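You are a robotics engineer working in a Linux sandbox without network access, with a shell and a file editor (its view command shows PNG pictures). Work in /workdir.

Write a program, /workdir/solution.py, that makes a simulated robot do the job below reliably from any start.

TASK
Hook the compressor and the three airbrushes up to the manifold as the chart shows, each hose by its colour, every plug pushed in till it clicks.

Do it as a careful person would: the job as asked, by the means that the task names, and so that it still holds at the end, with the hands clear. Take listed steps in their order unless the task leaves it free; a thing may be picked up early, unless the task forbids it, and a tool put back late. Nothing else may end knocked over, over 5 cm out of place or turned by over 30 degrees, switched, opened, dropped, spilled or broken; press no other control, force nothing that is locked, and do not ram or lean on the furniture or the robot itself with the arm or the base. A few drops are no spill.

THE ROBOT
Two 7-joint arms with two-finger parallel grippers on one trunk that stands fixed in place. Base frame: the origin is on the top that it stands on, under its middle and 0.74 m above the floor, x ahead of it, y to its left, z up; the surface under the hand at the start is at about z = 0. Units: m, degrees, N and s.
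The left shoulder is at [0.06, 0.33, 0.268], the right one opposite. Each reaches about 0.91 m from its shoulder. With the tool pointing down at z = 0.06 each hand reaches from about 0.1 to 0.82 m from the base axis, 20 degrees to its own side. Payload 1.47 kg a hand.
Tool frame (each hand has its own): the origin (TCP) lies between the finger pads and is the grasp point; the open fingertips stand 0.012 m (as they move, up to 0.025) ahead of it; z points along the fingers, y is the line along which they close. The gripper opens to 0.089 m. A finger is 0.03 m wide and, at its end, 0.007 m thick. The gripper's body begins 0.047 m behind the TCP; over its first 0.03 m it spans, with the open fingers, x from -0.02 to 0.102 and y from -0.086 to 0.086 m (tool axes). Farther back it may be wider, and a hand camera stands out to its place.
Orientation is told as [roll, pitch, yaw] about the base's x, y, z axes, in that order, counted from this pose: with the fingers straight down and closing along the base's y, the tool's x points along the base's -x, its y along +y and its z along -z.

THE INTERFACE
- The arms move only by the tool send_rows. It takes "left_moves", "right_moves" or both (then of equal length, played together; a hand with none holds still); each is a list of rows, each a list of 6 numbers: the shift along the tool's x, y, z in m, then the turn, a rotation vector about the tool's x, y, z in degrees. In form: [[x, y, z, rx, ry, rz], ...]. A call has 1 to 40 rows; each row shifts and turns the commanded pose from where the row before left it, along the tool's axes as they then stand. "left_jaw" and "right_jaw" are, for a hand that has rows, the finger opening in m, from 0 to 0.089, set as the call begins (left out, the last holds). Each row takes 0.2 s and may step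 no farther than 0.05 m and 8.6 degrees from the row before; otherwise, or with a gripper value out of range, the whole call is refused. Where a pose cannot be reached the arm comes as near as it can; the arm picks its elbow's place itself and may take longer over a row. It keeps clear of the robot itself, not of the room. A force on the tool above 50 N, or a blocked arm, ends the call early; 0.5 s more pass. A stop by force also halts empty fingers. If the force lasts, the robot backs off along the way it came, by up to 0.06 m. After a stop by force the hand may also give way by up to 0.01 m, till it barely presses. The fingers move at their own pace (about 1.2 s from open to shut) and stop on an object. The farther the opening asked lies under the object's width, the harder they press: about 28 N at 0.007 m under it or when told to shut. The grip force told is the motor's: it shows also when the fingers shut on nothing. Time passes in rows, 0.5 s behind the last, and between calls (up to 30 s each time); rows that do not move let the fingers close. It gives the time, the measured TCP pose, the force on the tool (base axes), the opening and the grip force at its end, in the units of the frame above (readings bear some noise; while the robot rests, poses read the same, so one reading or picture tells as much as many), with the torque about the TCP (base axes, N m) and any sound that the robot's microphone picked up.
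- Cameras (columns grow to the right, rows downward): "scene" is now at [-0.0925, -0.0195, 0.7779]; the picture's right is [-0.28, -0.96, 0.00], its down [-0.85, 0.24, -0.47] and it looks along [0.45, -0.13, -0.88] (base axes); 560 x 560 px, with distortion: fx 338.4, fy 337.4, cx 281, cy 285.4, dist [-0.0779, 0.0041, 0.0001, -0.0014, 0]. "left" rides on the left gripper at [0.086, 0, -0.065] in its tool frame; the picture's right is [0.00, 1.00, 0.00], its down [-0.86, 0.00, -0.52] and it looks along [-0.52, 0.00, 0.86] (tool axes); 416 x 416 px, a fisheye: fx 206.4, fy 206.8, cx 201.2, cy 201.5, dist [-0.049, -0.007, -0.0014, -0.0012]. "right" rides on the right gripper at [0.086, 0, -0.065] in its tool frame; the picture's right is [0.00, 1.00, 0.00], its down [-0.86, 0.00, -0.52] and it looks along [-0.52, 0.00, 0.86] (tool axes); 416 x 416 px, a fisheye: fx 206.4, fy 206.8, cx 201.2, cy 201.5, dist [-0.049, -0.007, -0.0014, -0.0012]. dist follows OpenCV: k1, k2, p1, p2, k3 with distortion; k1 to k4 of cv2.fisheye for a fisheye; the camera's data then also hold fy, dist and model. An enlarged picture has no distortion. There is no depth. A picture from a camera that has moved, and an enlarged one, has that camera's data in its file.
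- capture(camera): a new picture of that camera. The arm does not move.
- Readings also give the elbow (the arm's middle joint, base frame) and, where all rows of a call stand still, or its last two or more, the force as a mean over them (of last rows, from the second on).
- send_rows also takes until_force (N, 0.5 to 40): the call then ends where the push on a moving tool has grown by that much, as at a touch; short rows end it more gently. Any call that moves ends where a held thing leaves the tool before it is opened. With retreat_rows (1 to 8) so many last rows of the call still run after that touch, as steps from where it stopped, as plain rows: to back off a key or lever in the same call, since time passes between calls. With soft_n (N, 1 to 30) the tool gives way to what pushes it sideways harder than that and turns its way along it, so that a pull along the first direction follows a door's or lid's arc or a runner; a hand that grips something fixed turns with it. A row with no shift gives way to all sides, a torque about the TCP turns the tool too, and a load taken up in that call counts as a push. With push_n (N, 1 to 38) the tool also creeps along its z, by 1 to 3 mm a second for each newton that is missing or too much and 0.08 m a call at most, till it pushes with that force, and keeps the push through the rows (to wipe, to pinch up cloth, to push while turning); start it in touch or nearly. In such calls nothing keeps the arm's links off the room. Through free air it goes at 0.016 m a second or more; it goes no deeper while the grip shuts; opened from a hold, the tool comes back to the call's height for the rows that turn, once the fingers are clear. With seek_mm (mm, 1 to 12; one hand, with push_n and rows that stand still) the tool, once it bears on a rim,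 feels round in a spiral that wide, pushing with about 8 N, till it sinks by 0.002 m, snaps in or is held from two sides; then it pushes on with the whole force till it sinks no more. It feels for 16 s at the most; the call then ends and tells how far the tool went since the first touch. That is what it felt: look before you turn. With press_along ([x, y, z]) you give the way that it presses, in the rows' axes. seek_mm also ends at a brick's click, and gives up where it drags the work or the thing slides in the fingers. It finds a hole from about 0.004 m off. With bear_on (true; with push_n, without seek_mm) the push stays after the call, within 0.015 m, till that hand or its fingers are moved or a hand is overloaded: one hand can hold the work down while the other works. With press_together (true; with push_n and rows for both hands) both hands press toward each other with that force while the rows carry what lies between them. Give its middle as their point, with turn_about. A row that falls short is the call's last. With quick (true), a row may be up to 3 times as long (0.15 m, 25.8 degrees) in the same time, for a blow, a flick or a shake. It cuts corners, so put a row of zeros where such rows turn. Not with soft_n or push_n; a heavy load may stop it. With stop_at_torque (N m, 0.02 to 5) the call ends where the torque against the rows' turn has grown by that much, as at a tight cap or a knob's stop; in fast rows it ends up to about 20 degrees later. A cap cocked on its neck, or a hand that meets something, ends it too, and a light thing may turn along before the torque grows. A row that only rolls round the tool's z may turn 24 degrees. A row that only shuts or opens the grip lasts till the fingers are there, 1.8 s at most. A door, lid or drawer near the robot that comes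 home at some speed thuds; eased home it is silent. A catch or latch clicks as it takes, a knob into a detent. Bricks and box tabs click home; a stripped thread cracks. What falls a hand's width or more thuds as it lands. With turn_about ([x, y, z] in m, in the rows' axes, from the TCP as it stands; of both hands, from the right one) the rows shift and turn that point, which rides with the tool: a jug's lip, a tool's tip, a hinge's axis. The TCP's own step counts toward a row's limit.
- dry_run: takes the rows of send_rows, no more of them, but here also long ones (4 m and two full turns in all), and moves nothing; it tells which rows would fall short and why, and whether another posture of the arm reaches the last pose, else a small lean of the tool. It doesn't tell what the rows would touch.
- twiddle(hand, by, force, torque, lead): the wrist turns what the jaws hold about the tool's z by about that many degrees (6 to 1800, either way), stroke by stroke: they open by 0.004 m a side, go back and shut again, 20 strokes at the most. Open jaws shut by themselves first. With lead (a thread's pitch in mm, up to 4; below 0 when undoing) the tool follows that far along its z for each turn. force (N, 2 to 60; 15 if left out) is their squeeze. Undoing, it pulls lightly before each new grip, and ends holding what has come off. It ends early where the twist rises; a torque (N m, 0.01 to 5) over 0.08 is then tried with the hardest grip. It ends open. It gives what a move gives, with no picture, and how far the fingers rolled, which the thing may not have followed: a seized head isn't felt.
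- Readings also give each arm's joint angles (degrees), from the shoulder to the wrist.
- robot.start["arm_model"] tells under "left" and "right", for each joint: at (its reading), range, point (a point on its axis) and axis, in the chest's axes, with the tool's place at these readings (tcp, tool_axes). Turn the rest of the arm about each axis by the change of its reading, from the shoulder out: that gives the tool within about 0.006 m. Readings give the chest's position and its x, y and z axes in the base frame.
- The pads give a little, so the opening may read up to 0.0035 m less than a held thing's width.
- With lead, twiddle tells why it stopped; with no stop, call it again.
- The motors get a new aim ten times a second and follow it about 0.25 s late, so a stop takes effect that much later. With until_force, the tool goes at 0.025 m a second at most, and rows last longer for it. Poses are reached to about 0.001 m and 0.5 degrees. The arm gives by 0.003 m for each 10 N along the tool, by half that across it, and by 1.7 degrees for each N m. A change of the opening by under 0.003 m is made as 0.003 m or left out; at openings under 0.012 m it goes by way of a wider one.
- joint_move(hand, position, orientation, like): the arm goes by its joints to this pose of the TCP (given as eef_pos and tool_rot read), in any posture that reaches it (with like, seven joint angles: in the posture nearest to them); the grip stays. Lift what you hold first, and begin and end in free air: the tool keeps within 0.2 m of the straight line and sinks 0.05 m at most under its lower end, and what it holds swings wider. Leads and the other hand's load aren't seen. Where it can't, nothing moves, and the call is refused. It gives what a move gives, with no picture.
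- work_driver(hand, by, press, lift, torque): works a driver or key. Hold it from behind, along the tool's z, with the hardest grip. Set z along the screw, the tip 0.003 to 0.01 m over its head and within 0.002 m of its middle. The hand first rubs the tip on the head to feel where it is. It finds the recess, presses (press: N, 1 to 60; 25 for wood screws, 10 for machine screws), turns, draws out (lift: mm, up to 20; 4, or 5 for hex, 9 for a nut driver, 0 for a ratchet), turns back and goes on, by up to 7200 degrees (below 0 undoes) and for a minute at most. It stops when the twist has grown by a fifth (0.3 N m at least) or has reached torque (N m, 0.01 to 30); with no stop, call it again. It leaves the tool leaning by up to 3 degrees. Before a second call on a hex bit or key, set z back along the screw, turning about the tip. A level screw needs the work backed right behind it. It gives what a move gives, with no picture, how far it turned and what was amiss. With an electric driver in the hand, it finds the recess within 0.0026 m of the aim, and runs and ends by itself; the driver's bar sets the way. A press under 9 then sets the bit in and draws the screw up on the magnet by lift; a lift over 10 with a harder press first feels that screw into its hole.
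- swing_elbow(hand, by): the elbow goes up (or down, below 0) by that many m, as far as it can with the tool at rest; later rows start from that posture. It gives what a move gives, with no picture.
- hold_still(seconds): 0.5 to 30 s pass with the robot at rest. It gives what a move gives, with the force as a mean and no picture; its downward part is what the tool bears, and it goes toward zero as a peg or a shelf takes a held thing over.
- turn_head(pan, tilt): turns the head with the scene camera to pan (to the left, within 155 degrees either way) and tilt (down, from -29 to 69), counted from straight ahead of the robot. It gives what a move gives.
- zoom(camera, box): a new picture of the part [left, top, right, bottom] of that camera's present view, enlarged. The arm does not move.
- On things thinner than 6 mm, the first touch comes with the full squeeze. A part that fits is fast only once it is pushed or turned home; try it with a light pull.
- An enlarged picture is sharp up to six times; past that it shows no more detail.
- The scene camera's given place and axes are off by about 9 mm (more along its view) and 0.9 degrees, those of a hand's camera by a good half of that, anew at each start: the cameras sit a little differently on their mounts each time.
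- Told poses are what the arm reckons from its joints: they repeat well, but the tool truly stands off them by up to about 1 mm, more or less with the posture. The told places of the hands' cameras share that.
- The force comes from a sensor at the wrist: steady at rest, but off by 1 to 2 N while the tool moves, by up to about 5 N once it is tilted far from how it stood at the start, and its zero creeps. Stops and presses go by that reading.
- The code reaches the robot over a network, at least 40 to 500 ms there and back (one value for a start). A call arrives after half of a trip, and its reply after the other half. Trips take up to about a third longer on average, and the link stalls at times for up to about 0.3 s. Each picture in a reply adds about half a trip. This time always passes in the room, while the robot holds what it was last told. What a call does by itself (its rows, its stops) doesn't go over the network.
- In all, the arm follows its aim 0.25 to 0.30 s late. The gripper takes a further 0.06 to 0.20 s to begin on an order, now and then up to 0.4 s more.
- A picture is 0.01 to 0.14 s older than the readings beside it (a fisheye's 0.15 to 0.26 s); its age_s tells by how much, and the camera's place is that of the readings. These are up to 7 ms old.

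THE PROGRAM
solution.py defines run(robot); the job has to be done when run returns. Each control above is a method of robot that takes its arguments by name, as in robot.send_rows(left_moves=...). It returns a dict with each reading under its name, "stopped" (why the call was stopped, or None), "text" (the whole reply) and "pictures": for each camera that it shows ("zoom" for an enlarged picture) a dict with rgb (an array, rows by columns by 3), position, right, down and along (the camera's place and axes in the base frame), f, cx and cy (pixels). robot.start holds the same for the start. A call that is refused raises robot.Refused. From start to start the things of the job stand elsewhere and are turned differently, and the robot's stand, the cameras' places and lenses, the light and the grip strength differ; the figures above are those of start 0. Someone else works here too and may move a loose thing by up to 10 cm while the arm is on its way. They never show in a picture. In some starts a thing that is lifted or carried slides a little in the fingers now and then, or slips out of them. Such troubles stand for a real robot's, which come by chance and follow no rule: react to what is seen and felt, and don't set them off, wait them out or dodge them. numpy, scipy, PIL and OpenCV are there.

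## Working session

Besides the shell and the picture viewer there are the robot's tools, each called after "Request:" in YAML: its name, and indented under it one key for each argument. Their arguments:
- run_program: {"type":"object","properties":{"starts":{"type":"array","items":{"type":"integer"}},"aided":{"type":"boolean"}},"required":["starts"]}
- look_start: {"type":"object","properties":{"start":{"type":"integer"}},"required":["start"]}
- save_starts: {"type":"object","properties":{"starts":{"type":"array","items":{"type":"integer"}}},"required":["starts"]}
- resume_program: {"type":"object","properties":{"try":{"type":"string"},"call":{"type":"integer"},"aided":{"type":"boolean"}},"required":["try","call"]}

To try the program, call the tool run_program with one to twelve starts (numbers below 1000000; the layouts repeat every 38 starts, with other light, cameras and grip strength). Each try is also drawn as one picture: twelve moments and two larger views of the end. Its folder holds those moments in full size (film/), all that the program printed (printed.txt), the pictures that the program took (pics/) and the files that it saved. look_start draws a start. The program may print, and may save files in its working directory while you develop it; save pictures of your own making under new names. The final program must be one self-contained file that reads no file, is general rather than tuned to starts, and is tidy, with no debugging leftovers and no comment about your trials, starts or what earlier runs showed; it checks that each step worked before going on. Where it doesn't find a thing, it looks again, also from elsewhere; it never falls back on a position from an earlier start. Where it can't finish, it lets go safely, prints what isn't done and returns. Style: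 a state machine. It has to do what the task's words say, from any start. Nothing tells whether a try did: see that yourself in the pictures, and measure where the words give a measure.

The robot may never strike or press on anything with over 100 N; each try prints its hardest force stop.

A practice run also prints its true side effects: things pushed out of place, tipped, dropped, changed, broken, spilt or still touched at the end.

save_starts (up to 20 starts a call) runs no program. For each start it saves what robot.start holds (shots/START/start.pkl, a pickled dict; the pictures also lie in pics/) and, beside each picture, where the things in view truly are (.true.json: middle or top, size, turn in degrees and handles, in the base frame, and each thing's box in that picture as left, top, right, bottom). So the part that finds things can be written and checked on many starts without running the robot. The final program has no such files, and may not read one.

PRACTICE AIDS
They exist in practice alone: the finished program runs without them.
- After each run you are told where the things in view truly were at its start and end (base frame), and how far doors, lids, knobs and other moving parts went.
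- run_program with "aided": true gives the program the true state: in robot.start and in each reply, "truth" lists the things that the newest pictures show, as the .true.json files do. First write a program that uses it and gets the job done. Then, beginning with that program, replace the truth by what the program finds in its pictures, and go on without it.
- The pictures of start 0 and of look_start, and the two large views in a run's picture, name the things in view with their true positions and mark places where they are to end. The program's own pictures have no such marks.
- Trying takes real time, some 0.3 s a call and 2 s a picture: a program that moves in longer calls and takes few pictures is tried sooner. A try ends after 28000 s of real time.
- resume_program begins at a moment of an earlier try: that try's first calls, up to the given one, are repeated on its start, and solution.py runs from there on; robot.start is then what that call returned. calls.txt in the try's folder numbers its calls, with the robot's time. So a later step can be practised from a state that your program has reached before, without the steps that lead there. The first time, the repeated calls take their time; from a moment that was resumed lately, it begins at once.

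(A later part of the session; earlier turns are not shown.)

```bash
cd /workdir && cat src/h_job.py
```

```text
# ---------------------------------------------------------------- the job

NARROW_OPENING, TAIL_GRIP = 0.024, USUAL_GRIP - [0.024, 0, 0]
ENTRY_FORCE, FREE_STANDING_FORCE, LATCH_FORCE = 16.0, 18.0, 44.0
SIDE_FORCE, BRACE_FORCE, TRIAL_PULL = 5.5, 24.0, 11.0
HEAD_POSES = ((-8, 58), (-18, 54), (4, 62))
SETBACK_LIMIT, MOVE_LIMIT, SHOVE_LIMIT = 40, 36, 2


class Job:
    """The state machine: each state is a method that returns the next one."""

    def __init__(self, robot):
        self.rig = Rig(robot)
        self.left, self.right = self.rig.arms.values()
        self.bench = self.views = self.plugs = None
        self.arm = self.socket = None
        self.grasp = self.move = self.grip = self.lean = self.sight = None
        self.setbacks = self.moves = self.shoves = 0
        self.has_searched = False
        self.chance = np.random.default_rng(0)

    def run(self):
        state = self.calibrate
        while state:
            try:
                state = state()
            except Setback as setback:
                print(f"{state.__name__}: {setback}")
                self.setbacks += 1
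                if self.socket:
                    self.socket.setbacks += 1
                    self.socket.bad_spots += [self.grasp.place] if self.grasp else []
                state = self.recover if self.setbacks < SETBACK_LIMIT else self.give_up

    # Getting to know the bench

    def calibrate(self):
        for arm in self.left, self.right:
            arm.jaw(FINGER_OPENING)
            for ahead, across, yaw in ((0.3, 0.25, 80), (0.27, 0.35, 50), (0.25, 0.15, 100)):
                side = arm.chain.side
                arm.travel(Pose(np.array([ahead, side * across, 0.23]), side * yaw))
                if arm.calibrate():
                    break
            else:
                raise Setback(f"the {arm.hand} camera doesn't see its fingers")
            arm.park()
        return self.survey

    def survey(self):
        rig = self.rig
        rig.face(*HEAD_POSES[self.setbacks % len(HEAD_POSES)])
        ahead = (0.45, 0.35, 0.55)[self.setbacks % 3]
        tiles = [rig.look((ahead, across, 0.07), 0.16) for across in (0.14, -0.05, -0.24, -0.43)]
        seen, true = [], []
        for arm, *row in ((self.left, 4, PORT_HEIGHT, PORT_PITCH), (self.right, 3, BRUSH_HEIGHT, BRUSH_PITCH)):
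            seen.append(find_row(tiles, *row))
            if seen[-1] is None:
                raise Setback(f"no row of {row[0]} sockets in sight")
            true.append(self.measure_row(arm, seen[-1], row))
        rotation, shift = camera_correction(tiles[0].place, np.concatenate(seen), np.concatenate(true))
        rig.correction = rotation @ rig.correction[0], rotation @ rig.correction[1] + shift
        ports, brushes = true
        yaw = yaw_of(ports[0] - brushes[-1]) - 90
        handles = brush_colours(rig.look(brushes[1] + 0.04 * UP, 0.15), brushes, yaw)
        middle = (ports[-1] + brushes[0]) / 2
        chart = read_chart(rig.look(middle + 0.17 * heading(yaw) + 0.13 * UP, 0.33), middle, yaw)
        if handles is None or chart is None:
            raise Setback("the airbrushes' colours or the chart can't be made out")
        self.bench = Bench(ports, brushes, chart[0], handles, chart[1])
        rig.boxes = self.bench.boxes()
        return self.inspect

    def measure_row(self, arm, guesses, row):
        for yaw, pitch in ((15, -20), (30, -30), (5, -12)):
            arm.travel(arm.viewpoint(guesses.mean(0), 0.23, arm.chain.side * yaw, pitch))
            mouths = find_row([arm.look(guess, 0.05) for guess in guesses], *row)
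            if mouths is not None:
                arm.park()
                return mouths
        raise Setback(f"the {arm.hand} camera doesn't find the row of {row[0]} sockets")

    def locate_compressor(self):
        for body in teal_bodies(self.rig.overview())[:3]:
            found = find_compressor(self.rig.look(body - [0.05, 0, 0], 0.14))
            if found:
                self.bench.outlet = self.bench.outlet or Socket("compressor", *found, BLACK, "left", 1)
                self.bench.outlet.mouth, self.bench.outlet.yaw = found
                self.rig.boxes = self.bench.boxes()
                return
        raise Setback("the compressor isn't in sight")

    def inspect(self):
        """With both hands out of the way: what sits in the sockets, and where do the loose plugs lie?"""
        self.arm = self.socket = self.grasp = None
        self.has_searched = False
        self.left.park()
        self.right.park()
        self.locate_compressor()
        self.views, self.plugs = [], []
        self.add_views(self.rig.look((0.275, across, 0), 0.24) for across in (0.2, -0.15, -0.5))
        self.check_sockets()
        if all(socket.state == SEATED for socket in self.bench.sockets):
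            print("All plugs have clicked in.")
            return None
        for arm in self.right, self.left:
            if len(self.plugs) < sum(socket.state == EMPTY for socket in self.bench.sockets):
                spots = grid([0.2, 0.38], arm.chain.side * np.array([0.35, 0.5, 0.65]), [0.0])
                self.add_views(arm.look(spot, 0.1) for spot in spots if self.bench.margin(spot) > 0)
        return self.choose

    def add_views(self, views):
        """Adds pictures of the bench and the loose plugs that they show."""
        views = list(views)
        found = self.plugs + [plug for view in views for plug in find_plugs(view, self.rig.boxes)]
        self.views, self.plugs = self.views + views, []
        for plug in sorted(found, key=lambda plug: -plug.likeness):
            known = [other.place for other in self.plugs if other.colour == plug.colour]
            if self.bench.margin(plug.place) > 0 and all(math.dist(plug.place, place) > 0.03 for place in known):
                self.plugs.append(plug)

    def check_sockets(self):
        """Finds plugs that have come out. After a pop that nothing in sight accounts for, each plug has to be tried."""
        popped, self.rig.heard = "pop" in self.rig.heard, []
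        for socket in self.bench.sockets:
            if socket.state != EMPTY and not any(socket.shows_plug(view) for view in self.views):
                view = self.rig.look(socket.mouth, 0.1)
                popped = popped and socket.shows_plug(view)
                if find_hole(view, socket.mouth, socket.yaw, 0.004)[1] > HOLE_LIKENESS:
                    print(f"{socket.name}: the plug has come out")
                    socket.state, socket.has_clicked = EMPTY, False
        for socket in self.bench.sockets if popped else []:
            socket.state = min(socket.state, STARTED)
        self.rig.boxes = self.bench.boxes()

    # Choosing what to do next

    def choose(self):
        """Of the sockets that are due, serves the most pressing one."""
        waiting = [socket for socket in self.bench.sockets if socket.state != SEATED]
        for _, due in itertools.groupby(sorted(waiting, key=lambda socket: socket.turn), lambda socket: socket.turn):
            grasps = {socket: self.direct_grasp(socket) for socket in due}
            for socket in sorted(grasps, key=lambda socket: self.urgency(socket, grasps[socket])):
                self.socket, self.grasp = socket, grasps[socket]
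                state = self.first_step()
                if state:
                    return state
        self.socket = self.grasp = None
        if not self.has_searched:
            return self.search
        for socket in waiting:
            socket.setbacks += 1
        raise Setback("no plug or hose can be taken")

    def urgency(self, socket, grasp):
        """First what is begun; then the plugs that other hoses would soon shut in; then the rest in their order."""
        bench, plug = self.bench, self.plug_for(socket)
        if socket.state == STARTED or grasp and socket.tries:
            return 0
        if plug and (bench.across(plug.place) < 0.03 if socket.hand == "left"
                     else not grasp and bench.ahead(plug.place) > -0.07):
            return 1 + bench.across(plug.place)
        return 2 if socket is bench.outlet and grasp else 3 + bench.sockets.index(socket)

    def direct_grasp(self, socket):
        plug = socket.state == EMPTY and self.plug_for(socket)
        grasp = plug and plug_grasp(self.takers(socket), plug.place, plug.yaw)
        return grasp if grasp and not grasp.cluttered(plug.view) else None

    def first_step(self):
        """The state that begins the work at the chosen socket, or None."""
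        socket, grasp, bench = self.socket, self.grasp, self.bench
        if socket.state == STARTED:
            return self.regrip
        if socket is bench.outlet and self.shoves < SHOVE_LIMIT and bench.is_cramped():
            return self.make_room
        would_wrap = grasp and bench.beyond(bench.overhanging(socket, self.views), socket.mouth, grasp.place) > 0
        if grasp and not would_wrap and not socket.mishaps_at(grasp.place) or self.moves >= MOVE_LIMIT:
            return grasp and self.pick
        plug, mate_plug = self.plug_for(socket), self.plug_for(bench.mate(socket))
        ends = [plug] if plug and socket.mishaps_at(plug.place) < 3 else []
        ends += [None] if not ends or socket.tries >= PULL_TRIES else []
        plans = [Fetch(self.rig, bench, socket, self.takers(socket), self.views, end, mate_plug) for end in ends]
        for plan in plans:
            self.move = plan.best()
            DEBUG_FETCH(self, plan.plug)
            if self.move:
                return self.fetch
        self.grasp = grasp or plans[0].hook()
        return self.grasp and (self.pick if grasp else self.rake)

    def search(self):
        """Looks over the bench from nearby, with each hand's camera in turn."""
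        self.has_searched, views = True, self.views
        for arm in self.right, self.left:
            side = arm.chain.side
            spot = np.array([self.chance.uniform(0.25, 0.38), side * self.chance.uniform(0.05, 0.3) - 0.08, 0])
            arm.travel(arm.viewpoint(spot, 0.33, side * 45, 0))
            self.add_views(arm.look(spot + shift, 0.1) for shift in grid([-0.08, 0.08], [-0.15, 0, 0.15], [0]))
            arm.park()
        self.views = views
        return self.choose

    def takers(self, socket):
        """The hands that can bring a plug to a socket, the handier one first."""
        arm = self.rig.arms[socket.hand]
        able = [one for one in (arm, arm.other) if self.lean_at(socket, one, -STANDOFF, NARROW_OPENING) is not None]
        return able or [arm]

    def whim(self, socket):
        """Noise for a choice at a socket where things keep going wrong, so that the hand tries another way."""
        return self.chance.normal(0, 0.002 * np.clip(socket.setbacks - 1, 0, 2))

    def lean_at(self, socket, arm, depth, opening, pitches=(0,), favoured=0):
        """The lean that leaves a hand the most room while it pushes a plug home from this depth, or None."""
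        choices = []
        with self.rig.among(self.bench.boxes(without=[socket])):
            for roll, pitch in itertools.product((0, 8, -8, 15, -15, 22, -22), pitches):
                lean = np.array([roll, pitch, 0]) @ level_axes(socket.yaw)
                first, last = (socket.pose_for(at, USUAL_GRIP, lean) for at in (depth, HOME_DEPTH))
                found = [arm.posture(pose, opening=opening) for pose in (first, last, first.drawn_back(0.06))]
                can_push = all(found) and arm.chain.reaches(last.shifted(LATCH_FORCE / ARM_STIFFNESS * socket.way))
                if can_push and all(arm.chain.slack(joints) > 8 for joints, _ in found):
                    room = min(0.015, self.bench.room_at(socket, lean, depth, opening), *(room for _, room in found))
                    choices.append((room - 0.0002 * abs(roll - favoured) + 0.0001 * pitch + self.whim(socket), lean))
                    if choices[-1][0] >= 0.015:
                        break
        return max(choices, key=lambda choice: choice[0])[1] if choices else None

    def plug_for(self, socket):
        """The loose plug that belongs in a socket: of two, the one on its side."""
        mate = self.bench.mate(socket)
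        own = [plug for plug in self.plugs if plug.colour == socket.colour][:1 + (mate.state == EMPTY)]
        side = heading(self.bench.yaw + (90 if socket.hand == "left" else -90))
        if len(own) == 2:
            return max(own, key=lambda plug: plug.place @ side)
        return next((plug for plug in own if mate.state != EMPTY or heading(plug.yaw) @ side > 0), None)

    def make_room(self):
        """Eases the compressor's front a finger's width away from the manifold, by its socket."""
        socket, arm, self.grasp = self.socket, self.left, None
        self.shoves += 1
        arm.jaw(0.034)
        with self.rig.among(self.bench.boxes(without=[socket, "compressor"])):
            poses = [socket.pose_for(PINCH_TO_TIP, USUAL_GRIP, roll * socket.way) for roll in (-8, -22, -35)]
            astride = max(poses, key=lambda pose: min(0.01, (arm.posture(pose) or (0, 0))[1]))
            arm.travel(astride)
        arm.feel(astride.shifted(0.032 * heading(socket.yaw + 90)), 25, FINE_STEP)
        arm.feel(arm.pose.shifted(0.003 * heading(socket.yaw - 90)), 25)
        arm.withdraw()
        return self.inspect

    # Taking hold

    def approach(self):
        """Hovers over a plug or hose, looks where it lies now, and gives the grasp that fits that."""
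        grasp, colour = self.grasp, self.socket.colour
        self.arm = arm = grasp.arm
        arm.jaw(grasp.part.opening)
        arm.travel(grasp.pose.drawn_back(LOOK_RISE))
        view = arm.look(grasp.place, 0.07)
        if grasp.part is PLUG:
            before = self.plug_for(self.socket)
            spots = [(plug.place - GRASP_BEHIND * heading(plug.yaw), plug.yaw)
                     for plug in find_plugs(view, self.rig.boxes) if plug.colour == colour
                     and math.dist(plug.place, before.place) < 0.03 and abs(wrap(plug.yaw - before.yaw)) < 45]
        else:
            found = (find_hose(view, colour, grasp.place + along * heading(grasp.yaw), grasp.yaw, 0.02)
                     for along in sorted(span(0.036, 0.012), key=abs))
            spots = [(place, yaw) for place, yaw, likeness in found if likeness > 0.5]
        if not spots:
            raise Setback(f"the {NAMES[colour]} hose isn't where it lay")
        for place, yaw in spots:
            fitting = grasp._replace(place=place, yaw=grasp.yaw + wrap(2 * (yaw - grasp.yaw)) / 2)
            if not fitting.cluttered(view) and arm.posture(fitting.pose):
                return fitting
        raise Setback("there is no room for the fingers")

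    def reach_down(self, pose):
        arm = self.arm
        if not arm.feel(pose):
            arm.feel(pose, step=FINE_STEP / 2)
        if arm.pose.place[2] > pose.place[2] + 0.003:
            raise Setback("the fingers don't get down to the bench %.4f" % (arm.pose.place[2] - pose.place[2]))

    def close_on(self, grasp):
        """Goes down around what lies on the bench and shuts the fingers on it."""
        arm, (least, most) = self.arm, grasp.part.widths
        self.grasp = grasp
        arm.creep(grasp.pose.drawn_back(0.05))
        self.reach_down(grasp.pose)
        arm.jaw(0)
        if not least < arm.opening < most:
            width = arm.opening
            arm.jaw(grasp.part.opening)
            raise Setback(f"the fingers didn't close on what they should {width}")

    def fetch(self):
        """Moves the hose's end to where its plug can be taken."""
        self.moves += 1
        self.grasp = self.move.grasp
        self.close_on(self.approach())
        arm, path = self.arm, self.move.path(self.grasp.pose)
        arm.follow([path, path[1:], path[2:]])
        if not arm.holds:
            raise Setback("the hose has slipped from the fingers")
        arm.feel(self.move.lay.shifted(0.004 * UP))
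        arm.withdraw()
        self.socket.moves += 1
        return self.inspect

    def rake(self):
        """Drags a hose that no grasp reaches out from under the sockets, with the shut fingers for a hook."""
        self.moves += 1
        self.arm, pose = self.grasp.arm, self.grasp.pose
        print("  rake", self.socket.name, self.arm.hand, self.grasp.place.round(3), self.grasp.yaw, self.grasp.lean)
        self.arm.jaw(0)
        self.arm.travel(pose.drawn_back(0.05))
        self.reach_down(pose)
        self.arm.feel(self.grasp.raked)
        self.arm.withdraw()
        self.socket.moves += 1
        return self.inspect

    def pick(self):
        self.lean = self.lean_at(self.socket, self.grasp.arm, -STANDOFF, PLUG.widths[1])
        if self.lean is None:
            raise Setback(f"the {self.grasp.arm.hand} hand has no room at the socket")
        self.close_on(self.approach())
        pose = self.grasp.pose.at_height(self.arm.pose.place[2])
        self.grip = pose.axes.T @ (self.grasp.place - pose.place)
        return self.carry

    # Plugging in

    def pose_for(self, depth, offset=0.0):
        return self.socket.pose_for(depth, self.grip, self.lean).shifted(offset)

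    def depth(self):
        return (self.arm.pose.place - self.pose_for(0).place) @ self.socket.way

    def check_hold(self, part=PLUG):
        if self.arm.opening < 0.85 * part.widths[0]:
            raise Setback("the plug isn't between the fingers")

    def carry(self):
        self.arm.travel(self.pose_for(-1.5 * STANDOFF).drawn_up(CARRY_HEIGHT))
        self.check_hold()
        self.arm.follow([[self.pose_for(-STANDOFF)]])
        return self.aim

    def aim(self):
        """Sees where the hole is and how the plug sits in the fingers; leans the hand till the plug is level."""
        arm, socket = self.arm, self.socket
        for leans_left in (2, 1, 0):
            arm.settle()
            self.check_hold()
            view = arm.look(socket.mouth - 0.04 * socket.way, 0.045)
            place, axes = view.tool
            mouth, likeness = find_hole(view, socket.mouth, socket.yaw, 0.008)
            seen = fit_held_plug(view, socket.colour, place + axes @ self.grip + GRASP_BEHIND * socket.way, socket.yaw)
            DEBUG_AIM(self, view, mouth, likeness)
            if likeness < HOLE_LIKENESS or not seen:
                raise Setback("the socket isn't where it was" if seen else "the plug can't be made out")
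            socket.mouth, (tip, axis) = mouth, seen
            pitch = math.degrees(math.asin(axis[2]))
            grip, lean = axes.T @ (tip - PINCH_TO_TIP * axis - place), self.lean + pitch * heading(socket.yaw + 90)
            with self.rig.among(self.bench.boxes(without=[socket])):
                can_lean = leans_left and all(arm.posture(socket.pose_for(at, grip, lean)) for at in (-STANDOFF, HOME_DEPTH))
            if abs(pitch) < ASKEW or not can_lean:
                break
            self.grip, self.lean = grip, lean
            arm.creep(self.pose_for(-STANDOFF))
        self.grip = axes.T @ (tip - PINCH_TO_TIP * socket.way - place)
        self.sight = axes.T @ (tip - view.place) / ((tip - view.place) @ socket.way)
        arm.creep(self.pose_for(-0.012))
        return self.insert

    def press(self, limit):
        """Pushes the plug along the socket, or pulls it, till it snaps or the force is reached.

        A sideways load jams the plug, so that is eased first.
        """
        arm, way, start = self.arm, self.socket.way, self.depth()
        log = []
        for _ in range(24):
            missing = limit + arm.load @ way
            aside = (arm.load - (arm.load @ way) * way) * (self.depth() > 2 * RIM_DEPTH)
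            is_straight = np.linalg.norm(aside) < SIDE_FORCE
            if "snap" in self.rig.heard or is_straight and np.sign(limit) * missing < 1.5:
                break
            if not start - 0.003 < self.depth() < HOME_DEPTH + 0.005:
                break
            push = np.clip(missing, -8, 16 if is_straight else 3)
            arm.nudge(0.5 * (push * way + aside) / ARM_STIFFNESS)
            log.append("%.1f/%.0f,%.0f,%.0f" % (self.depth() * 1000, *(level_axes(self.socket.yaw) @ -arm.load)))
        print("    push", *log, self.rig.heard, "grip %.1f %.1f" % (arm.reading("grasp_force"), arm.opening * 1000))
        return "snap" in self.rig.heard

    def is_fast(self):
        """Tries the plug with a light pull."""
        self.arm.relax()
        depth = self.depth()
        self.press(-TRIAL_PULL)
        self.arm.relax()
        return self.depth() > depth - 0.0015

    def insert(self):
        """If the tip meets the rim, the depth of that touch tells where it lies on the camera's line of sight."""
        arm, socket = self.arm, self.socket
        socket.state = STARTED
        ring = [turn(angle * socket.way) @ (0.003 * UP) for angle in np.radians([0, 180, 60, 240, 120, 300])]
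        for attempt, offset in enumerate([0.0, 0.0] + ring):
            if attempt:
                arm.nudge(self.pose_for(-0.004, offset).place - arm.aim.place)
            if self.press(ENTRY_FORCE) or self.depth() > ENTERED_DEPTH:
                break
            lead = max(RIM_DEPTH - self.depth(), 0)
            arm.relax()
            arm.nudge(-0.004 * socket.way)
            if attempt == 0:
                self.grip = self.grip + lead * self.sight
        else:
            arm.creep(self.pose_for(-STANDOFF))
            socket.state = EMPTY
            raise Setback("the plug doesn't find the hole")
        loose = socket is self.bench.outlet
        if self.press(FREE_STANDING_FORCE if loose else DEBUG_LATCH or LATCH_FORCE):
            return self.finish
        socket.is_stiff = not loose
        return self.release

    def regrip(self):
        """Takes a plug that sits in its socket but may not be home; at the compressor, with the right hand.

        A plug that is so stiff that the fingers slide on it is taken by its tapering tail.
        """
        socket = self.socket
        loose = socket is self.bench.outlet
        self.arm = arm = self.right if loose else self.rig.arms[socket.hand]
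        self.grip = TAIL_GRIP if socket.is_stiff else USUAL_GRIP
        depth = STARTED_DEPTH + 0.003 * socket.has_clicked
        for opening in FINGER_OPENING, NARROW_OPENING:
            self.lean = self.lean_at(socket, arm, depth + self.grip[0], opening, (0, -10, -20), 15 * loose)
            if self.lean is not None:
                break
        else:
            raise Setback(f"the {arm.hand} hand can't reach the plug")
        arm.jaw(opening)
        with self.rig.among(self.bench.boxes(without=[socket])):
            print("  regrip", socket.name, socket.is_stiff, self.lean.round(0), opening, arm.posture(self.pose_for(depth))[1])
            arm.travel(self.pose_for(depth))
        arm.settle()
        arm.jaw(0)
        if not arm.holds:
            socket.state = EMPTY
        self.check_hold(HOSE if socket.is_stiff else PLUG)
        arm.relax()
        if socket.has_clicked and self.is_fast():
            return self.finish
        return self.brace if loose else self.press_home

    def brace(self):
        """The left hand holds the compressor down, clear of its knob, so that the push doesn't shove it away."""
        socket, arm = self.socket, self.left
        arm.jaw(0)
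        choices = []
        with self.rig.among(self.bench.boxes(without=[socket, "compressor"])):
            for slant, along, toward, spin in itertools.product((30, 42), (0.06, 0.085), (-90, -120), (135, 180, 225)):
                spot = socket.mouth + np.array([along, 0.037, 0.055]) @ level_axes(socket.yaw)
                top = Pose(spot, toward + spin, slant * heading(toward - 90)).drawn_back(tip_reach(0))
                hover = top.shifted(0.04 * UP)
                found = [arm.posture(pose) for pose in (top, hover, hover.drawn_aside(0.1))]
                if all(found) and arm.chain.slack(found[0][0]) > 8:
                    room = min(0.025, *(room for _, room in found))
                    choices.append((room - 0.0006 * slant + self.whim(socket), top, hover))
            if not choices:
                raise Setback("the left hand can't reach the compressor's top")
            _, top, hover = max(choices, key=lambda choice: choice[0])
            print("  hold", top.yaw, top.lean.round(), arm.posture(top)[1])
            arm.travel(hover.drawn_aside(0.1))
            arm.follow([[hover]])
        if arm.feel(top.shifted(-0.015 * UP), 5, FINE_STEP):
            raise Setback("the left hand doesn't meet the compressor's top")
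        arm.act("send_rows", push_n=BRACE_FORCE, bear_on=True, press_along=(top.axes.T @ -UP).tolist(),
                **arm.moves([np.zeros(6)] * 6))
        return self.press_home

    def press_home(self):
        """A plug that doesn't click even when pushed by its tail is drawn out again."""
        arm, socket = self.arm, self.socket
        if self.press(LATCH_FORCE) or not socket.is_stiff and self.is_fast():
            return self.finish
        arm.relax()
        if socket.is_stiff and arm.feel(self.pose_for(-STANDOFF), TRIAL_PULL):
            socket.state, socket.has_clicked = EMPTY, False
            self.grasp = Grasp(arm, PLUG, (socket.mouth - 0.12 * socket.way) * [1, 1, 0], socket.yaw)
        socket.is_stiff = not socket.is_stiff
        raise Setback("the plug doesn't click")

    def finish(self):
        socket = self.socket
        socket.state, socket.has_clicked, socket.is_stiff = SEATED, True, False
        print(f"{socket.name}: the {NAMES[socket.colour]} plug is in")
        return self.release

    def release(self):
        self.arm.relax()
        print("    relaxed", self.arm.load.round())
        self.arm.let_go()
        self.unbrace()
        self.arm.withdraw()
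        return self.inspect

    def unbrace(self):
        if self.arm is self.right and self.left.shut:
            self.left.feel(self.left.pose.shifted(0.025 * UP), 35)
            self.left.feel(self.left.pose.drawn_aside(0.1).shifted(0.015 * UP))
            self.left.withdraw()
            self.left.park()

    # Trouble

    def recover(self):
        """Lays down what is held and takes the hands up."""
        arm = self.arm
        if arm and "snap" in self.rig.heard:
            self.socket.has_clicked, self.socket.is_stiff = True, False
        with contextlib.suppress(Setback):
            if arm and arm.holds and self.socket.state != EMPTY:
                arm.relax()
                arm.let_go()
            self.unbrace()
        self.arm = None
        if arm and arm.holds and self.socket.state == EMPTY:
            with contextlib.suppress(Setback):
                if arm.pose.place[2] > 0.05:
                    arm.travel(self.grasp.pose.drawn_back(0.04))
            arm.feel(arm.pose.at_height(self.grasp.pose.place[2] + 0.003))
        self.socket = None
        for arm in self.left, self.right:
            if arm.shut or arm.pose.place[2] < FREE_HEIGHT - 0.005:
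                arm.withdraw()
            if not arm.is_parked:
                arm.back_out()
        return self.inspect if self.bench else self.calibrate

    def give_up(self):
        for step in self.recover, self.recover, self.left.park, self.right.park:
            with contextlib.suppress(Setback):
                step()
        sockets = [socket.name for socket in self.bench.sockets if socket.state != SEATED] if self.bench else ["any socket"]
        print("Not done: no plug has clicked into", ", ".join(sockets))


def run(robot):
    Job(robot).run()
```

```bash
cd /workdir && cat src/e_robot.py src/f_bench.py
```

```text
# ---------------------------------------------------------------- the robot

ARM_STIFFNESS, SHOULDER_ROOM = 1550.0, 0.155
LOOK_RISE, CARRY_HEIGHT, FREE_HEIGHT = 0.09, 0.15, 0.19
TOUCH_FORCE, SNAG_FORCE, FINE_STEP = 8.0, 10.0, 0.002
TRUNK = Box((0, 0), 0, (-0.1, 0.06), (-0.04, 0.04), (0, 0.9))
PARKS = {"left": Pose(np.array([0.29, 0.35, 0.31]), 80.0), "right": Pose(np.array([0.33, -0.52, 0.29]), -90.0)}


class Setback(Exception):
    """A step didn't work out."""


class Refusal(Setback):
    """The robot didn't take an order."""


class Rig:
    """The robot with its newest readings, what it has heard and the boxes that it keeps clear of."""

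    def __init__(self, robot):
        self.robot = robot
        self.readings = dict(robot.start)
        self.heard = []
        self.boxes = [TRUNK, Box((0, 0), 0, (-1, 2), (0.53, 2), (0, 2))]
        self.scene = View(robot.start["pictures"]["scene"])
        self.correction = (np.eye(3), np.zeros(3))
        self.arms = {hand: Arm(self, hand) for hand in HANDS}

    def call(self, control, **arguments):
        try:
            reply = getattr(self.robot, control)(**arguments)
        except self.robot.Refused as refusal:
            raise Refusal(f"{control} was refused: {refusal}") from None
        self.readings.update(reply)
        sounds = " ".join(line for line in reply["text"].splitlines() if line.startswith("heard"))
        self.heard += [sound for sound in ("snap", "pop") if sound in sounds]
        return reply

    @contextlib.contextmanager
    def among(self, boxes):
        """Keeps clear of other boxes for a while."""
        usual, self.boxes = self.boxes, boxes
        try:
            yield
        finally:
            self.boxes = usual

    def zoom(self, camera, view, point, reach):
        """An enlarged picture of what lies within reach of a point."""
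        size = len(view.rgb)
        half = int(np.clip(reach * view.scale(point), size / 12, size / 2))
        column, row = np.clip(view.project(point), half, size - half).astype(int).tolist()
        box = [column - half, row - half, column + half, row + half]
        return View(self.call("zoom", camera=camera, box=box)["pictures"]["zoom"])

    def face(self, pan, tilt):
        """Turns the head; the scene camera's correction turns with it."""
        self.call("turn_head", pan=pan, tilt=tilt)
        before, self.scene = self.scene, View(self.call("capture", camera="scene")["pictures"]["scene"])
        carry = self.scene.axes @ before.axes.T
        rotation, shift = self.correction
        offset = carry @ (rotation @ before.place + shift - before.place)
        rotation = carry @ rotation @ carry.T
        self.correction = rotation, self.scene.place + offset - rotation @ self.scene.place

    def look(self, point, reach):
        return self.zoom("scene", self.scene.moved(*self.correction), np.array(point), reach).moved(*self.correction)

    def overview(self):
        return View(self.call("capture", camera="scene")["pictures"]["scene"]).moved(*self.correction)


class Arm:
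    """One arm with its gripper and camera."""

    def __init__(self, rig, hand):
        self.rig, self.hand = rig, hand
        self.chain = Chain(rig.readings["arm_model"][hand], np.array(rig.readings["chest position"]))
        self.camera = View(rig.readings["pictures"][hand])
        self.camera.place, self.camera.axes = CAMERA_PLACE, CAMERA_AXES
        self.shut = False
        self.aim = self.rest = None
        self.correction = (np.eye(3), np.zeros(3))

    def reading(self, name):
        return np.array(self.rig.readings[f"{self.hand}_{name}"], float)

    @property
    def other(self):
        return next(arm for arm in self.rig.arms.values() if arm is not self)

    @property
    def joints(self):
        return self.reading("joint angles")

    @property
    def opening(self):
        return float(self.reading("width"))

    @property
    def load(self):
        return self.reading("force") - self.rest

    @property
    def holds(self):
        return self.shut and self.opening > 0.002

    @property
    def pose(self):
        place, axes = self.reading("eef_pos"), tool_axes(*self.reading("tool_rot"))
        lean = np.cross(-UP, axes[:, 2])
        lean *= math.acos(np.clip(-axes[2, 2], -1, 1)) / max(np.linalg.norm(lean), 1e-9)
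        about = self.chain.side * (self.joints[6] + 180 - self.joints[0] - self.joints[2])
        return Pose(place, wrap(yaw_of(turn(-lean) @ -axes[:, 0]), about), np.degrees(lean))

    def natural_yaw(self, yaw):
        """The same heading, counted so that this arm's last joint can get there."""
        return wrap(yaw, self.chain.side * 135)

    # Planning

    def balls(self):
        """Spheres that the other arm has to keep out of."""
        chain, pose = self.chain, self.pose
        hand = gripper_balls(pose.place, pose.axes, self.opening)
        return np.r_[chain.foot, [[*chain.shoulder, SHOULDER_ROOM]], chain.balls(self.joints), hand]

    def room(self, balls, others):
        return min(least_gap(self.rig.boxes, balls), gap_between(balls, others))

    def posture(self, pose, near=None, opening=None):
        """The easiest joint angles that reach a pose and the room that they leave, or None."""
        others, hand = self.other.balls(), gripper_balls(pose.place, pose.axes, opening or self.opening)
        hand_room = self.room(hand, np.r_[others, self.chain.foot])
        choices = []
        for swing, joints in self.chain.postures(pose.place, pose.yaw, pose.axes) if hand_room > 0 else []:
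            slack, room = self.chain.slack(joints), self.room(self.chain.balls(joints), others)
            if slack > 4 and room > 0:
                cost = swing + 4 * max(0, 20 - slack) + 1500 * max(0, 0.05 - room)
                cost += 0 if near is None else 0.5 * np.abs(joints - near)[:6].max()
                choices.append((cost, joints, min(room, hand_room)))
        return min(choices, key=lambda choice: choice[0])[1:] if choices else None

    def reaches(self, grasp):
        """Whether the hand can come down to a pose along its fingers."""
        return all(self.posture(grasp.drawn_back(by)) for by in (0.0, LOOK_RISE))

    def plan(self, poses, start=None):
        """Short hops along the straight lines through these poses, each with its posture; or None."""
        start, joints, hops = (start, self.posture(start)[0], []) if start else (self.pose, self.joints, [])
        for goal in poses:
            count = max(np.linalg.norm(goal.place - start.place) / 0.17, abs(goal.yaw - start.yaw) / 50,
                        np.linalg.norm(goal.lean - start.lean) / 25)
            for share in np.linspace(0, 1, math.ceil(count) + 1)[1:] if count > 0.02 else []:
                pose = start.toward(goal, share)
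                found = self.posture(pose, joints)
                if found is None or not self.passes(joints, found[0]):
                    return None
                joints = found[0]
                hops.append((pose, joints))
            start = goal
        return hops

    def passes(self, start, end):
        """Whether the arm keeps clear between two postures, or at least gets no closer than it was."""
        others, rooms = self.other.balls(), []
        for joints in np.linspace(start, end, 6)[:-1]:
            hand = gripper_balls(*self.chain.frames(joints)[2:], self.opening)
            rooms.append(self.room(np.r_[self.chain.balls(joints), hand], others))
        return min(rooms) >= min(rooms[0] - 0.002, 0)

    # Moving

    def travel(self, goal):
        """Goes to a pose by way of the air above the hoses: straight if it can, else over the bench's open middle."""
        height = CARRY_HEIGHT if self.holds else FREE_HEIGHT
        start, end = self.pose.drawn_up(height), goal.drawn_up(height)
        top = max(start.place[2], end.place[2])
        detours = [[], [start.at_height(top), end.at_height(top)]]
        for rise, ahead in itertools.product((0.0, 0.08), (0.3, 0.25, 0.36)):
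            bends = [pose._replace(place=np.array([ahead, pose.place[1], top + rise])) for pose in (start, end)]
            detours += [[bends[0].toward(bends[1], 0.5)], bends]
        leaving, arriving = (self.highest_over(pose, height) for pose in (self.pose, goal))
        self.follow([leaving, *detour, arriving, goal] for detour in detours)

    def highest_over(self, pose, height):
        """The pose drawn back along the fingers to this height, or as near to it as the arm gets."""
        overs = (pose.drawn_up(z) for z in np.arange(height, pose.place[2], -0.02))
        return next((over for over in overs if self.posture(over) and self.posture(over.drawn_back(0.01))), pose)

    def follow(self, routes):
        """Takes the first route that is open. Low over the bench, or with a load, the hand feels its way."""
        for hops in map(self.plan, routes):
            if hops is not None:
                with contextlib.suppress(Refusal):
                    for pose, joints in hops:
                        wary = self.holds or min(self.pose.place[2], pose.place[2]) < FREE_HEIGHT - 0.005
                        if wary:
                            self.creep(pose)
                            DEBUG_DRIFT(self, pose, joints)
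                        if not wary or pose.place[2] > CARRY_HEIGHT - 0.01 and np.abs(self.joints - joints).max() > 15:
                            self.act("joint_move", hand=self.hand, position=pose.place.tolist(),
                                     orientation=tool_angles(pose.axes).tolist(), like=joints.tolist())
                    return
        raise Setback(f"the {self.hand} arm finds no way")

    def act(self, control, **arguments):
        reply = self.rig.call(control, **arguments)
        if reply["stopped"]:
            raise Setback(f"the {self.hand} arm was stopped: {reply['stopped']}")
        return reply

    def rows_to(self, goal, step):
        start = self.pose
        twist = Rotation.from_matrix(start.axes.T @ goal.axes).as_rotvec()
        count = math.ceil(np.clip(max(math.dist(goal.place, start.place) / step, np.linalg.norm(twist) / 0.1), 1, 40))
        return [np.r_[(start.axes @ turn(twist * i / count)).T @ (goal.place - start.place), np.degrees(twist)] / count
                for i in range(count)]

    def moves(self, rows):
        return {f"{self.hand}_moves": np.array(rows, float).tolist()}

    def tuck(self):
        """Raises the elbow if it has sunk toward a wall, as it may while the hand goes along rows."""
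        pose, gap = self.pose, least_gap(self.rig.boxes, self.chain.balls(self.joints))
        for _, upright in self.chain.postures(pose.place, pose.yaw, pose.axes)[:1] if gap < 0.04 else []:
            if least_gap(self.rig.boxes, self.chain.balls(upright)) > gap + 0.015:
                self.act("swing_elbow", hand=self.hand, by=0.1)

    def feel(self, goal, force=TOUCH_FORCE, step=0.005):
        """Goes slowly toward a pose; tells whether it got there without a touch."""
        self.tuck()
        stopped = self.rig.call("send_rows", until_force=force, **self.moves(self.rows_to(goal, step)))["stopped"]
        self.aim = self.pose
        return not stopped

    def creep(self, goal):
        """Goes slowly to a pose; at a touch or a tug it backs off a little."""
        start = self.pose
        if not self.feel(goal, SNAG_FORCE):
            self.feel(self.pose.toward(start, 0.015 / max(math.dist(self.pose.place, start.place), 0.015)))
            raise Setback(f"the {self.hand} hand was held up on its way, or lost its load")
        if math.dist(self.pose.place, goal.place) > 0.008:
            raise Setback(f"the {self.hand} arm falls short")

    def settle(self):
        """Notes where the free hand rests and what its force sensor reads there."""
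        self.act("send_rows", **self.moves([np.zeros(6)] * 2))
        self.aim, self.rest = self.pose, self.reading("force")

    def nudge(self, shift):
        """Shifts the aim of a hand that has settled, whatever holds the tool back."""
        count = math.ceil(np.linalg.norm(shift) / 0.004) or 1
        rows = [np.r_[self.aim.axes.T @ shift / count, 0, 0, 0]] * count + [np.zeros(6)]
        if "out of reach" not in self.act("send_rows", **self.moves(rows))["text"]:
            self.aim = self.aim.shifted(shift)

    def relax(self):
        """Takes the load off by drawing the aim back to the tool, which isn't straight back: the arm sags under a push."""
        for share in (0.7, 1.0):
            load, back = np.linalg.norm(self.load), self.pose.place - self.aim.place
            if load > 4:
                self.nudge(share * back / max(np.linalg.norm(back) * ARM_STIFFNESS / (1.2 * load), 1))

    def jaw(self, opening):
        self.shut = opening == 0
        self.act("send_rows", **self.moves([np.zeros(6)]), **{f"{self.hand}_jaw": opening})

    def let_go(self):
        if self.holds:
            self.jaw(max(self.opening + 0.006, 0.017))

    def withdraw(self):
        """Lets go and draws the hand up. If a hose has caught on it, it gives way to the pull and tries again."""
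        self.let_go()
        self.feel(self.pose.drawn_back(0.06), SNAG_FORCE)
        for _ in range(5):
            heights = [z for z in (0.28, 0.24) if self.posture(self.pose.at_height(z))] + [FREE_HEIGHT]
            if self.feel(self.pose.at_height(heights[0]), SNAG_FORCE):
                self.jaw(FINGER_OPENING)
                return
            self.feel(self.pose.shifted(0.03 * unit(self.reading("force") - [3, 0, 0])), 2 * SNAG_FORCE)
        raise Setback(f"the {self.hand} hand is caught")

    def back_out(self):
        """Goes a little toward the open air on its own side, away from the fixtures and the rest of the robot."""
        self.feel(self.pose.shifted(0.05 * unit([0.28, self.chain.side * 0.2, 0.3] - self.pose.place)))

    @property
    def is_parked(self):
        return math.dist(self.pose.place, PARKS[self.hand].place) < 0.01

    def park(self):
        if not self.is_parked:
            self.travel(PARKS[self.hand])

    # Looking

    def look(self, point, reach):
        """An enlarged picture around a point. The view also holds the tool's place and axes at that time."""
        pose = self.pose
        view = self.rig.zoom(self.hand, self.camera.moved(*self.correction).moved(pose.axes, pose.place), point, reach)
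        turned = Rotation.from_matrix(view.axes @ CAMERA_AXES.T).as_matrix()
        place = view.place - turned @ CAMERA_PLACE
        view = view.moved(turned.T, -turned.T @ place).moved(*self.correction).moved(turned, place)
        view.tool = place, turned
        return view

    def viewpoint(self, point, distance, yaw, pitch):
        """The pose from which the camera sees a point just past the fingertips."""
        pose = Pose(np.zeros(3), yaw, pitch * heading(yaw + 90))
        return pose.shifted(point - pose.axes @ (CAMERA_PLACE + distance * unit([-0.45, 0, 0.89])))

    def calibrate(self):
        """Finds how the camera truly sits from where it sees the fingers; tells whether they were seen well."""
        self.correction = (np.eye(3), np.zeros(3))
        pose = self.pose
        view = self.look(pose.place + 0.008 * pose.axes[:, 2], 0.032)
        place, axes = view.tool
        *self.correction, share = fit_fingers(view.moved(axes.T, -axes.T @ place), self.opening)
        return share > 0.7


# ---------------------------------------------------------------- the bench

EMPTY, STARTED, SEATED = range(3)
TRIES_IN_TURN, PULL_TRIES = 6, 4
GRASP_BEHIND = 0.011
PINCH_TO_TIP = GRASP_BEHIND + TRUE_TIP
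USUAL_GRIP = np.array([0.0, 0.0, 0.016])
STANDOFF, RIM_DEPTH, ENTERED_DEPTH, STARTED_DEPTH, HOME_DEPTH = 0.03, 0.001, 0.0035, 0.0105, 0.017


class Socket:
    """A socket, the colour of the hose that belongs in it, the hand that serves it and the stage when it is due."""

    def __init__(self, name, mouth, yaw, colour, hand, stage):
        self.name, self.mouth, self.yaw, self.colour, self.hand, self.stage = name, mouth, yaw, colour, hand, stage
        self.state = EMPTY
        self.setbacks = self.moves = 0
        self.has_clicked = self.is_stiff = False
        self.bad_spots = []

    @property
    def tries(self):
        return self.setbacks + self.moves

    @property
    def turn(self):
        """A socket that gives trouble lets others go first."""
        return self.stage + self.tries // TRIES_IN_TURN

    @property
    def way(self):
        return heading(self.yaw)

    def mishaps_at(self, place):
        """How often things went wrong after reaching for this socket's plug or hose there."""
        return sum(math.dist(place, spot) < 0.02 for spot in self.bad_spots)

    def pose_for(self, depth, grip, lean):
        """The tool's pose that puts a plug's tip so deep in, if the plug is pinched at this point of the tool."""
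        pose = Pose(self.mouth + (depth - PINCH_TO_TIP) * self.way, self.yaw, lean)
        return pose.shifted(-pose.axes @ grip)

    def box(self):
        front, across = 0.0 if self.state == EMPTY else -0.035, np.array([-0.011, 0.011])
        return Box(self.mouth, self.yaw, (front, 0.03), across, self.mouth[2] + across)

    def shows_plug(self, view):
        sleeve = self.mouth + grid(np.linspace(-0.029, -0.017, 5), span(0.004, 0.002), [0.0]) @ level_axes(self.yaw)
        return view.shows(sleeve, self.colour).mean() > 0.5


class Bench:
    """The sockets and what stands around them.

    The manifold's inlet is due first, since its plug lies where the other hoses will hang. A hose that has its
    left plug in pushes its right one out into the open, so the airbrushes come last. Ports are served from right
    to left and airbrushes from left to right, so that no plug has to pass the hose before it.
    """

    def __init__(self, ports, brushes, port_colours, handle_colours, chart_edge):
        self.yaw = yaw_of(ports[0] - brushes[-1]) - 90
        self.manifold, self.holder, self.chart_edge = ports.mean(0), brushes.mean(0), chart_edge
        self.outlet = None
        self.fixed = [Socket("manifold IN", ports[0], self.yaw, BLACK, "right", 0)]
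        self.fixed += [Socket(f"port {i}", ports[i], self.yaw, port_colours[i - 1], "left", 1) for i in (3, 2, 1)]
        self.fixed += [Socket(f"{NAMES[colour]} airbrush", mouth, self.yaw, colour, "right", 2)
                       for mouth, colour in zip(brushes, handle_colours)]

    @property
    def sockets(self):
        return self.fixed + [self.outlet] * (self.outlet is not None)

    def mate(self, socket):
        return next(other for other in self.sockets if other.colour == socket.colour and other is not socket)

    def ahead(self, points):
        """How far these points lie beyond the line of the sockets' mouths."""
        return (points - self.manifold) @ heading(self.yaw)

    def across(self, points):
        """How far these points lie to the left of the manifold's middle."""
        return (points - self.manifold) @ heading(self.yaw + 90)

    def margin(self, points):
        """How far these points lie within the left and right edges of the bench's top."""
        across = self.across(points) - self.across(self.holder)
        return np.minimum(across + 0.42, 0.86 - across)

    def overhanging(self, socket, views):
        """The sockets whose hoses hang over the one that belongs in this socket, while that is worth minding."""
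        flanks = grid(np.arange(-0.15, 0.02, 0.002), [-0.025, 0.025], [HOSE_HEIGHT]) @ level_axes(self.yaw)
        return [other for other in self.fixed if other.state != EMPTY and other.colour != socket.colour
                and socket.tries < PULL_TRIES
                and np.max([view.shows(other.mouth * [1, 1, 0] + flanks, socket.colour).reshape(-1, 2)
                            for view in views], (0, 1)).min() > 0.5]

    def beyond(self, sockets, start, points):
        """How far the points lie on the other side of these sockets' hoses, as seen from the start."""
        past = [np.sign(self.across(other.mouth) - self.across(start)) * (self.across(points) - self.across(other.mouth))
                for other in sockets]
        return np.max(past, 0) if past else np.full(np.shape(points)[:-1], -1.0)

    def room_at(self, socket, lean, depth, opening):
        """The least room around a gripper that pushes a plug home from this depth."""
        poses = [socket.pose_for(at, USUAL_GRIP, lean) for at in np.linspace(depth, HOME_DEPTH, 9)]
        balls = np.concatenate([gripper_balls(pose.place, pose.axes, opening) for pose in poses])
        return least_gap(self.boxes(without=[socket]), balls)

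    def is_cramped(self):
        """Whether the manifold stands in the way of fingers that bring a plug to the compressor."""
        return self.room_at(self.outlet, -15 * self.outlet.way, -STANDOFF, 2 * SLEEVE_RADIUS) < 0.008

    def boxes(self, without=()):
        left = self.across(self.chart_edge)
        boxes = [TRUNK,
                 Box(self.manifold, self.yaw, (0.024, 0.06), (-0.122, 0.122), (0, 0.073)),
                 Box(self.manifold, self.yaw, (0.046, 0.06), (-0.122, 0.122), (0, 0.111)),
                 Box(self.manifold, self.yaw, (0.025, 0.07), (-0.155, 0.155), (0, 0.01)),
                 Box(self.manifold, self.yaw, (0.105, 0.3), (left - 0.42, left), (0, 0.2)),
                 Box(self.manifold, self.yaw, (0.145, 0.3), (left - 0.42, left), (0, 0.38)),
                 Box(self.holder, self.yaw, (0.022, 0.086), (-0.12, 0.12), (0, 0.195)),
                 Box(self.holder, self.yaw, (0.022, 0.065), (-0.145, 0.145), (0, 0.015)),
                 Box(self.holder, self.yaw, (0.34, 2), (-2, 2), (0, 2)),
                 Box(self.holder, self.yaw, (-2, 2), (0.94, 2), (0, 2))]
        if self.outlet:
            boxes.append(Box(self.outlet.mouth, self.outlet.yaw, (0.125, 0.18), (-0.03, 0.03), (0, 0.125)))
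            if "compressor" not in without:
                boxes.append(Box(self.outlet.mouth, self.outlet.yaw, (0.022, 0.19), (-0.06, 0.06), (0, 0.105)))
        return boxes + [socket.box() for socket in self.sockets if socket not in without]
```

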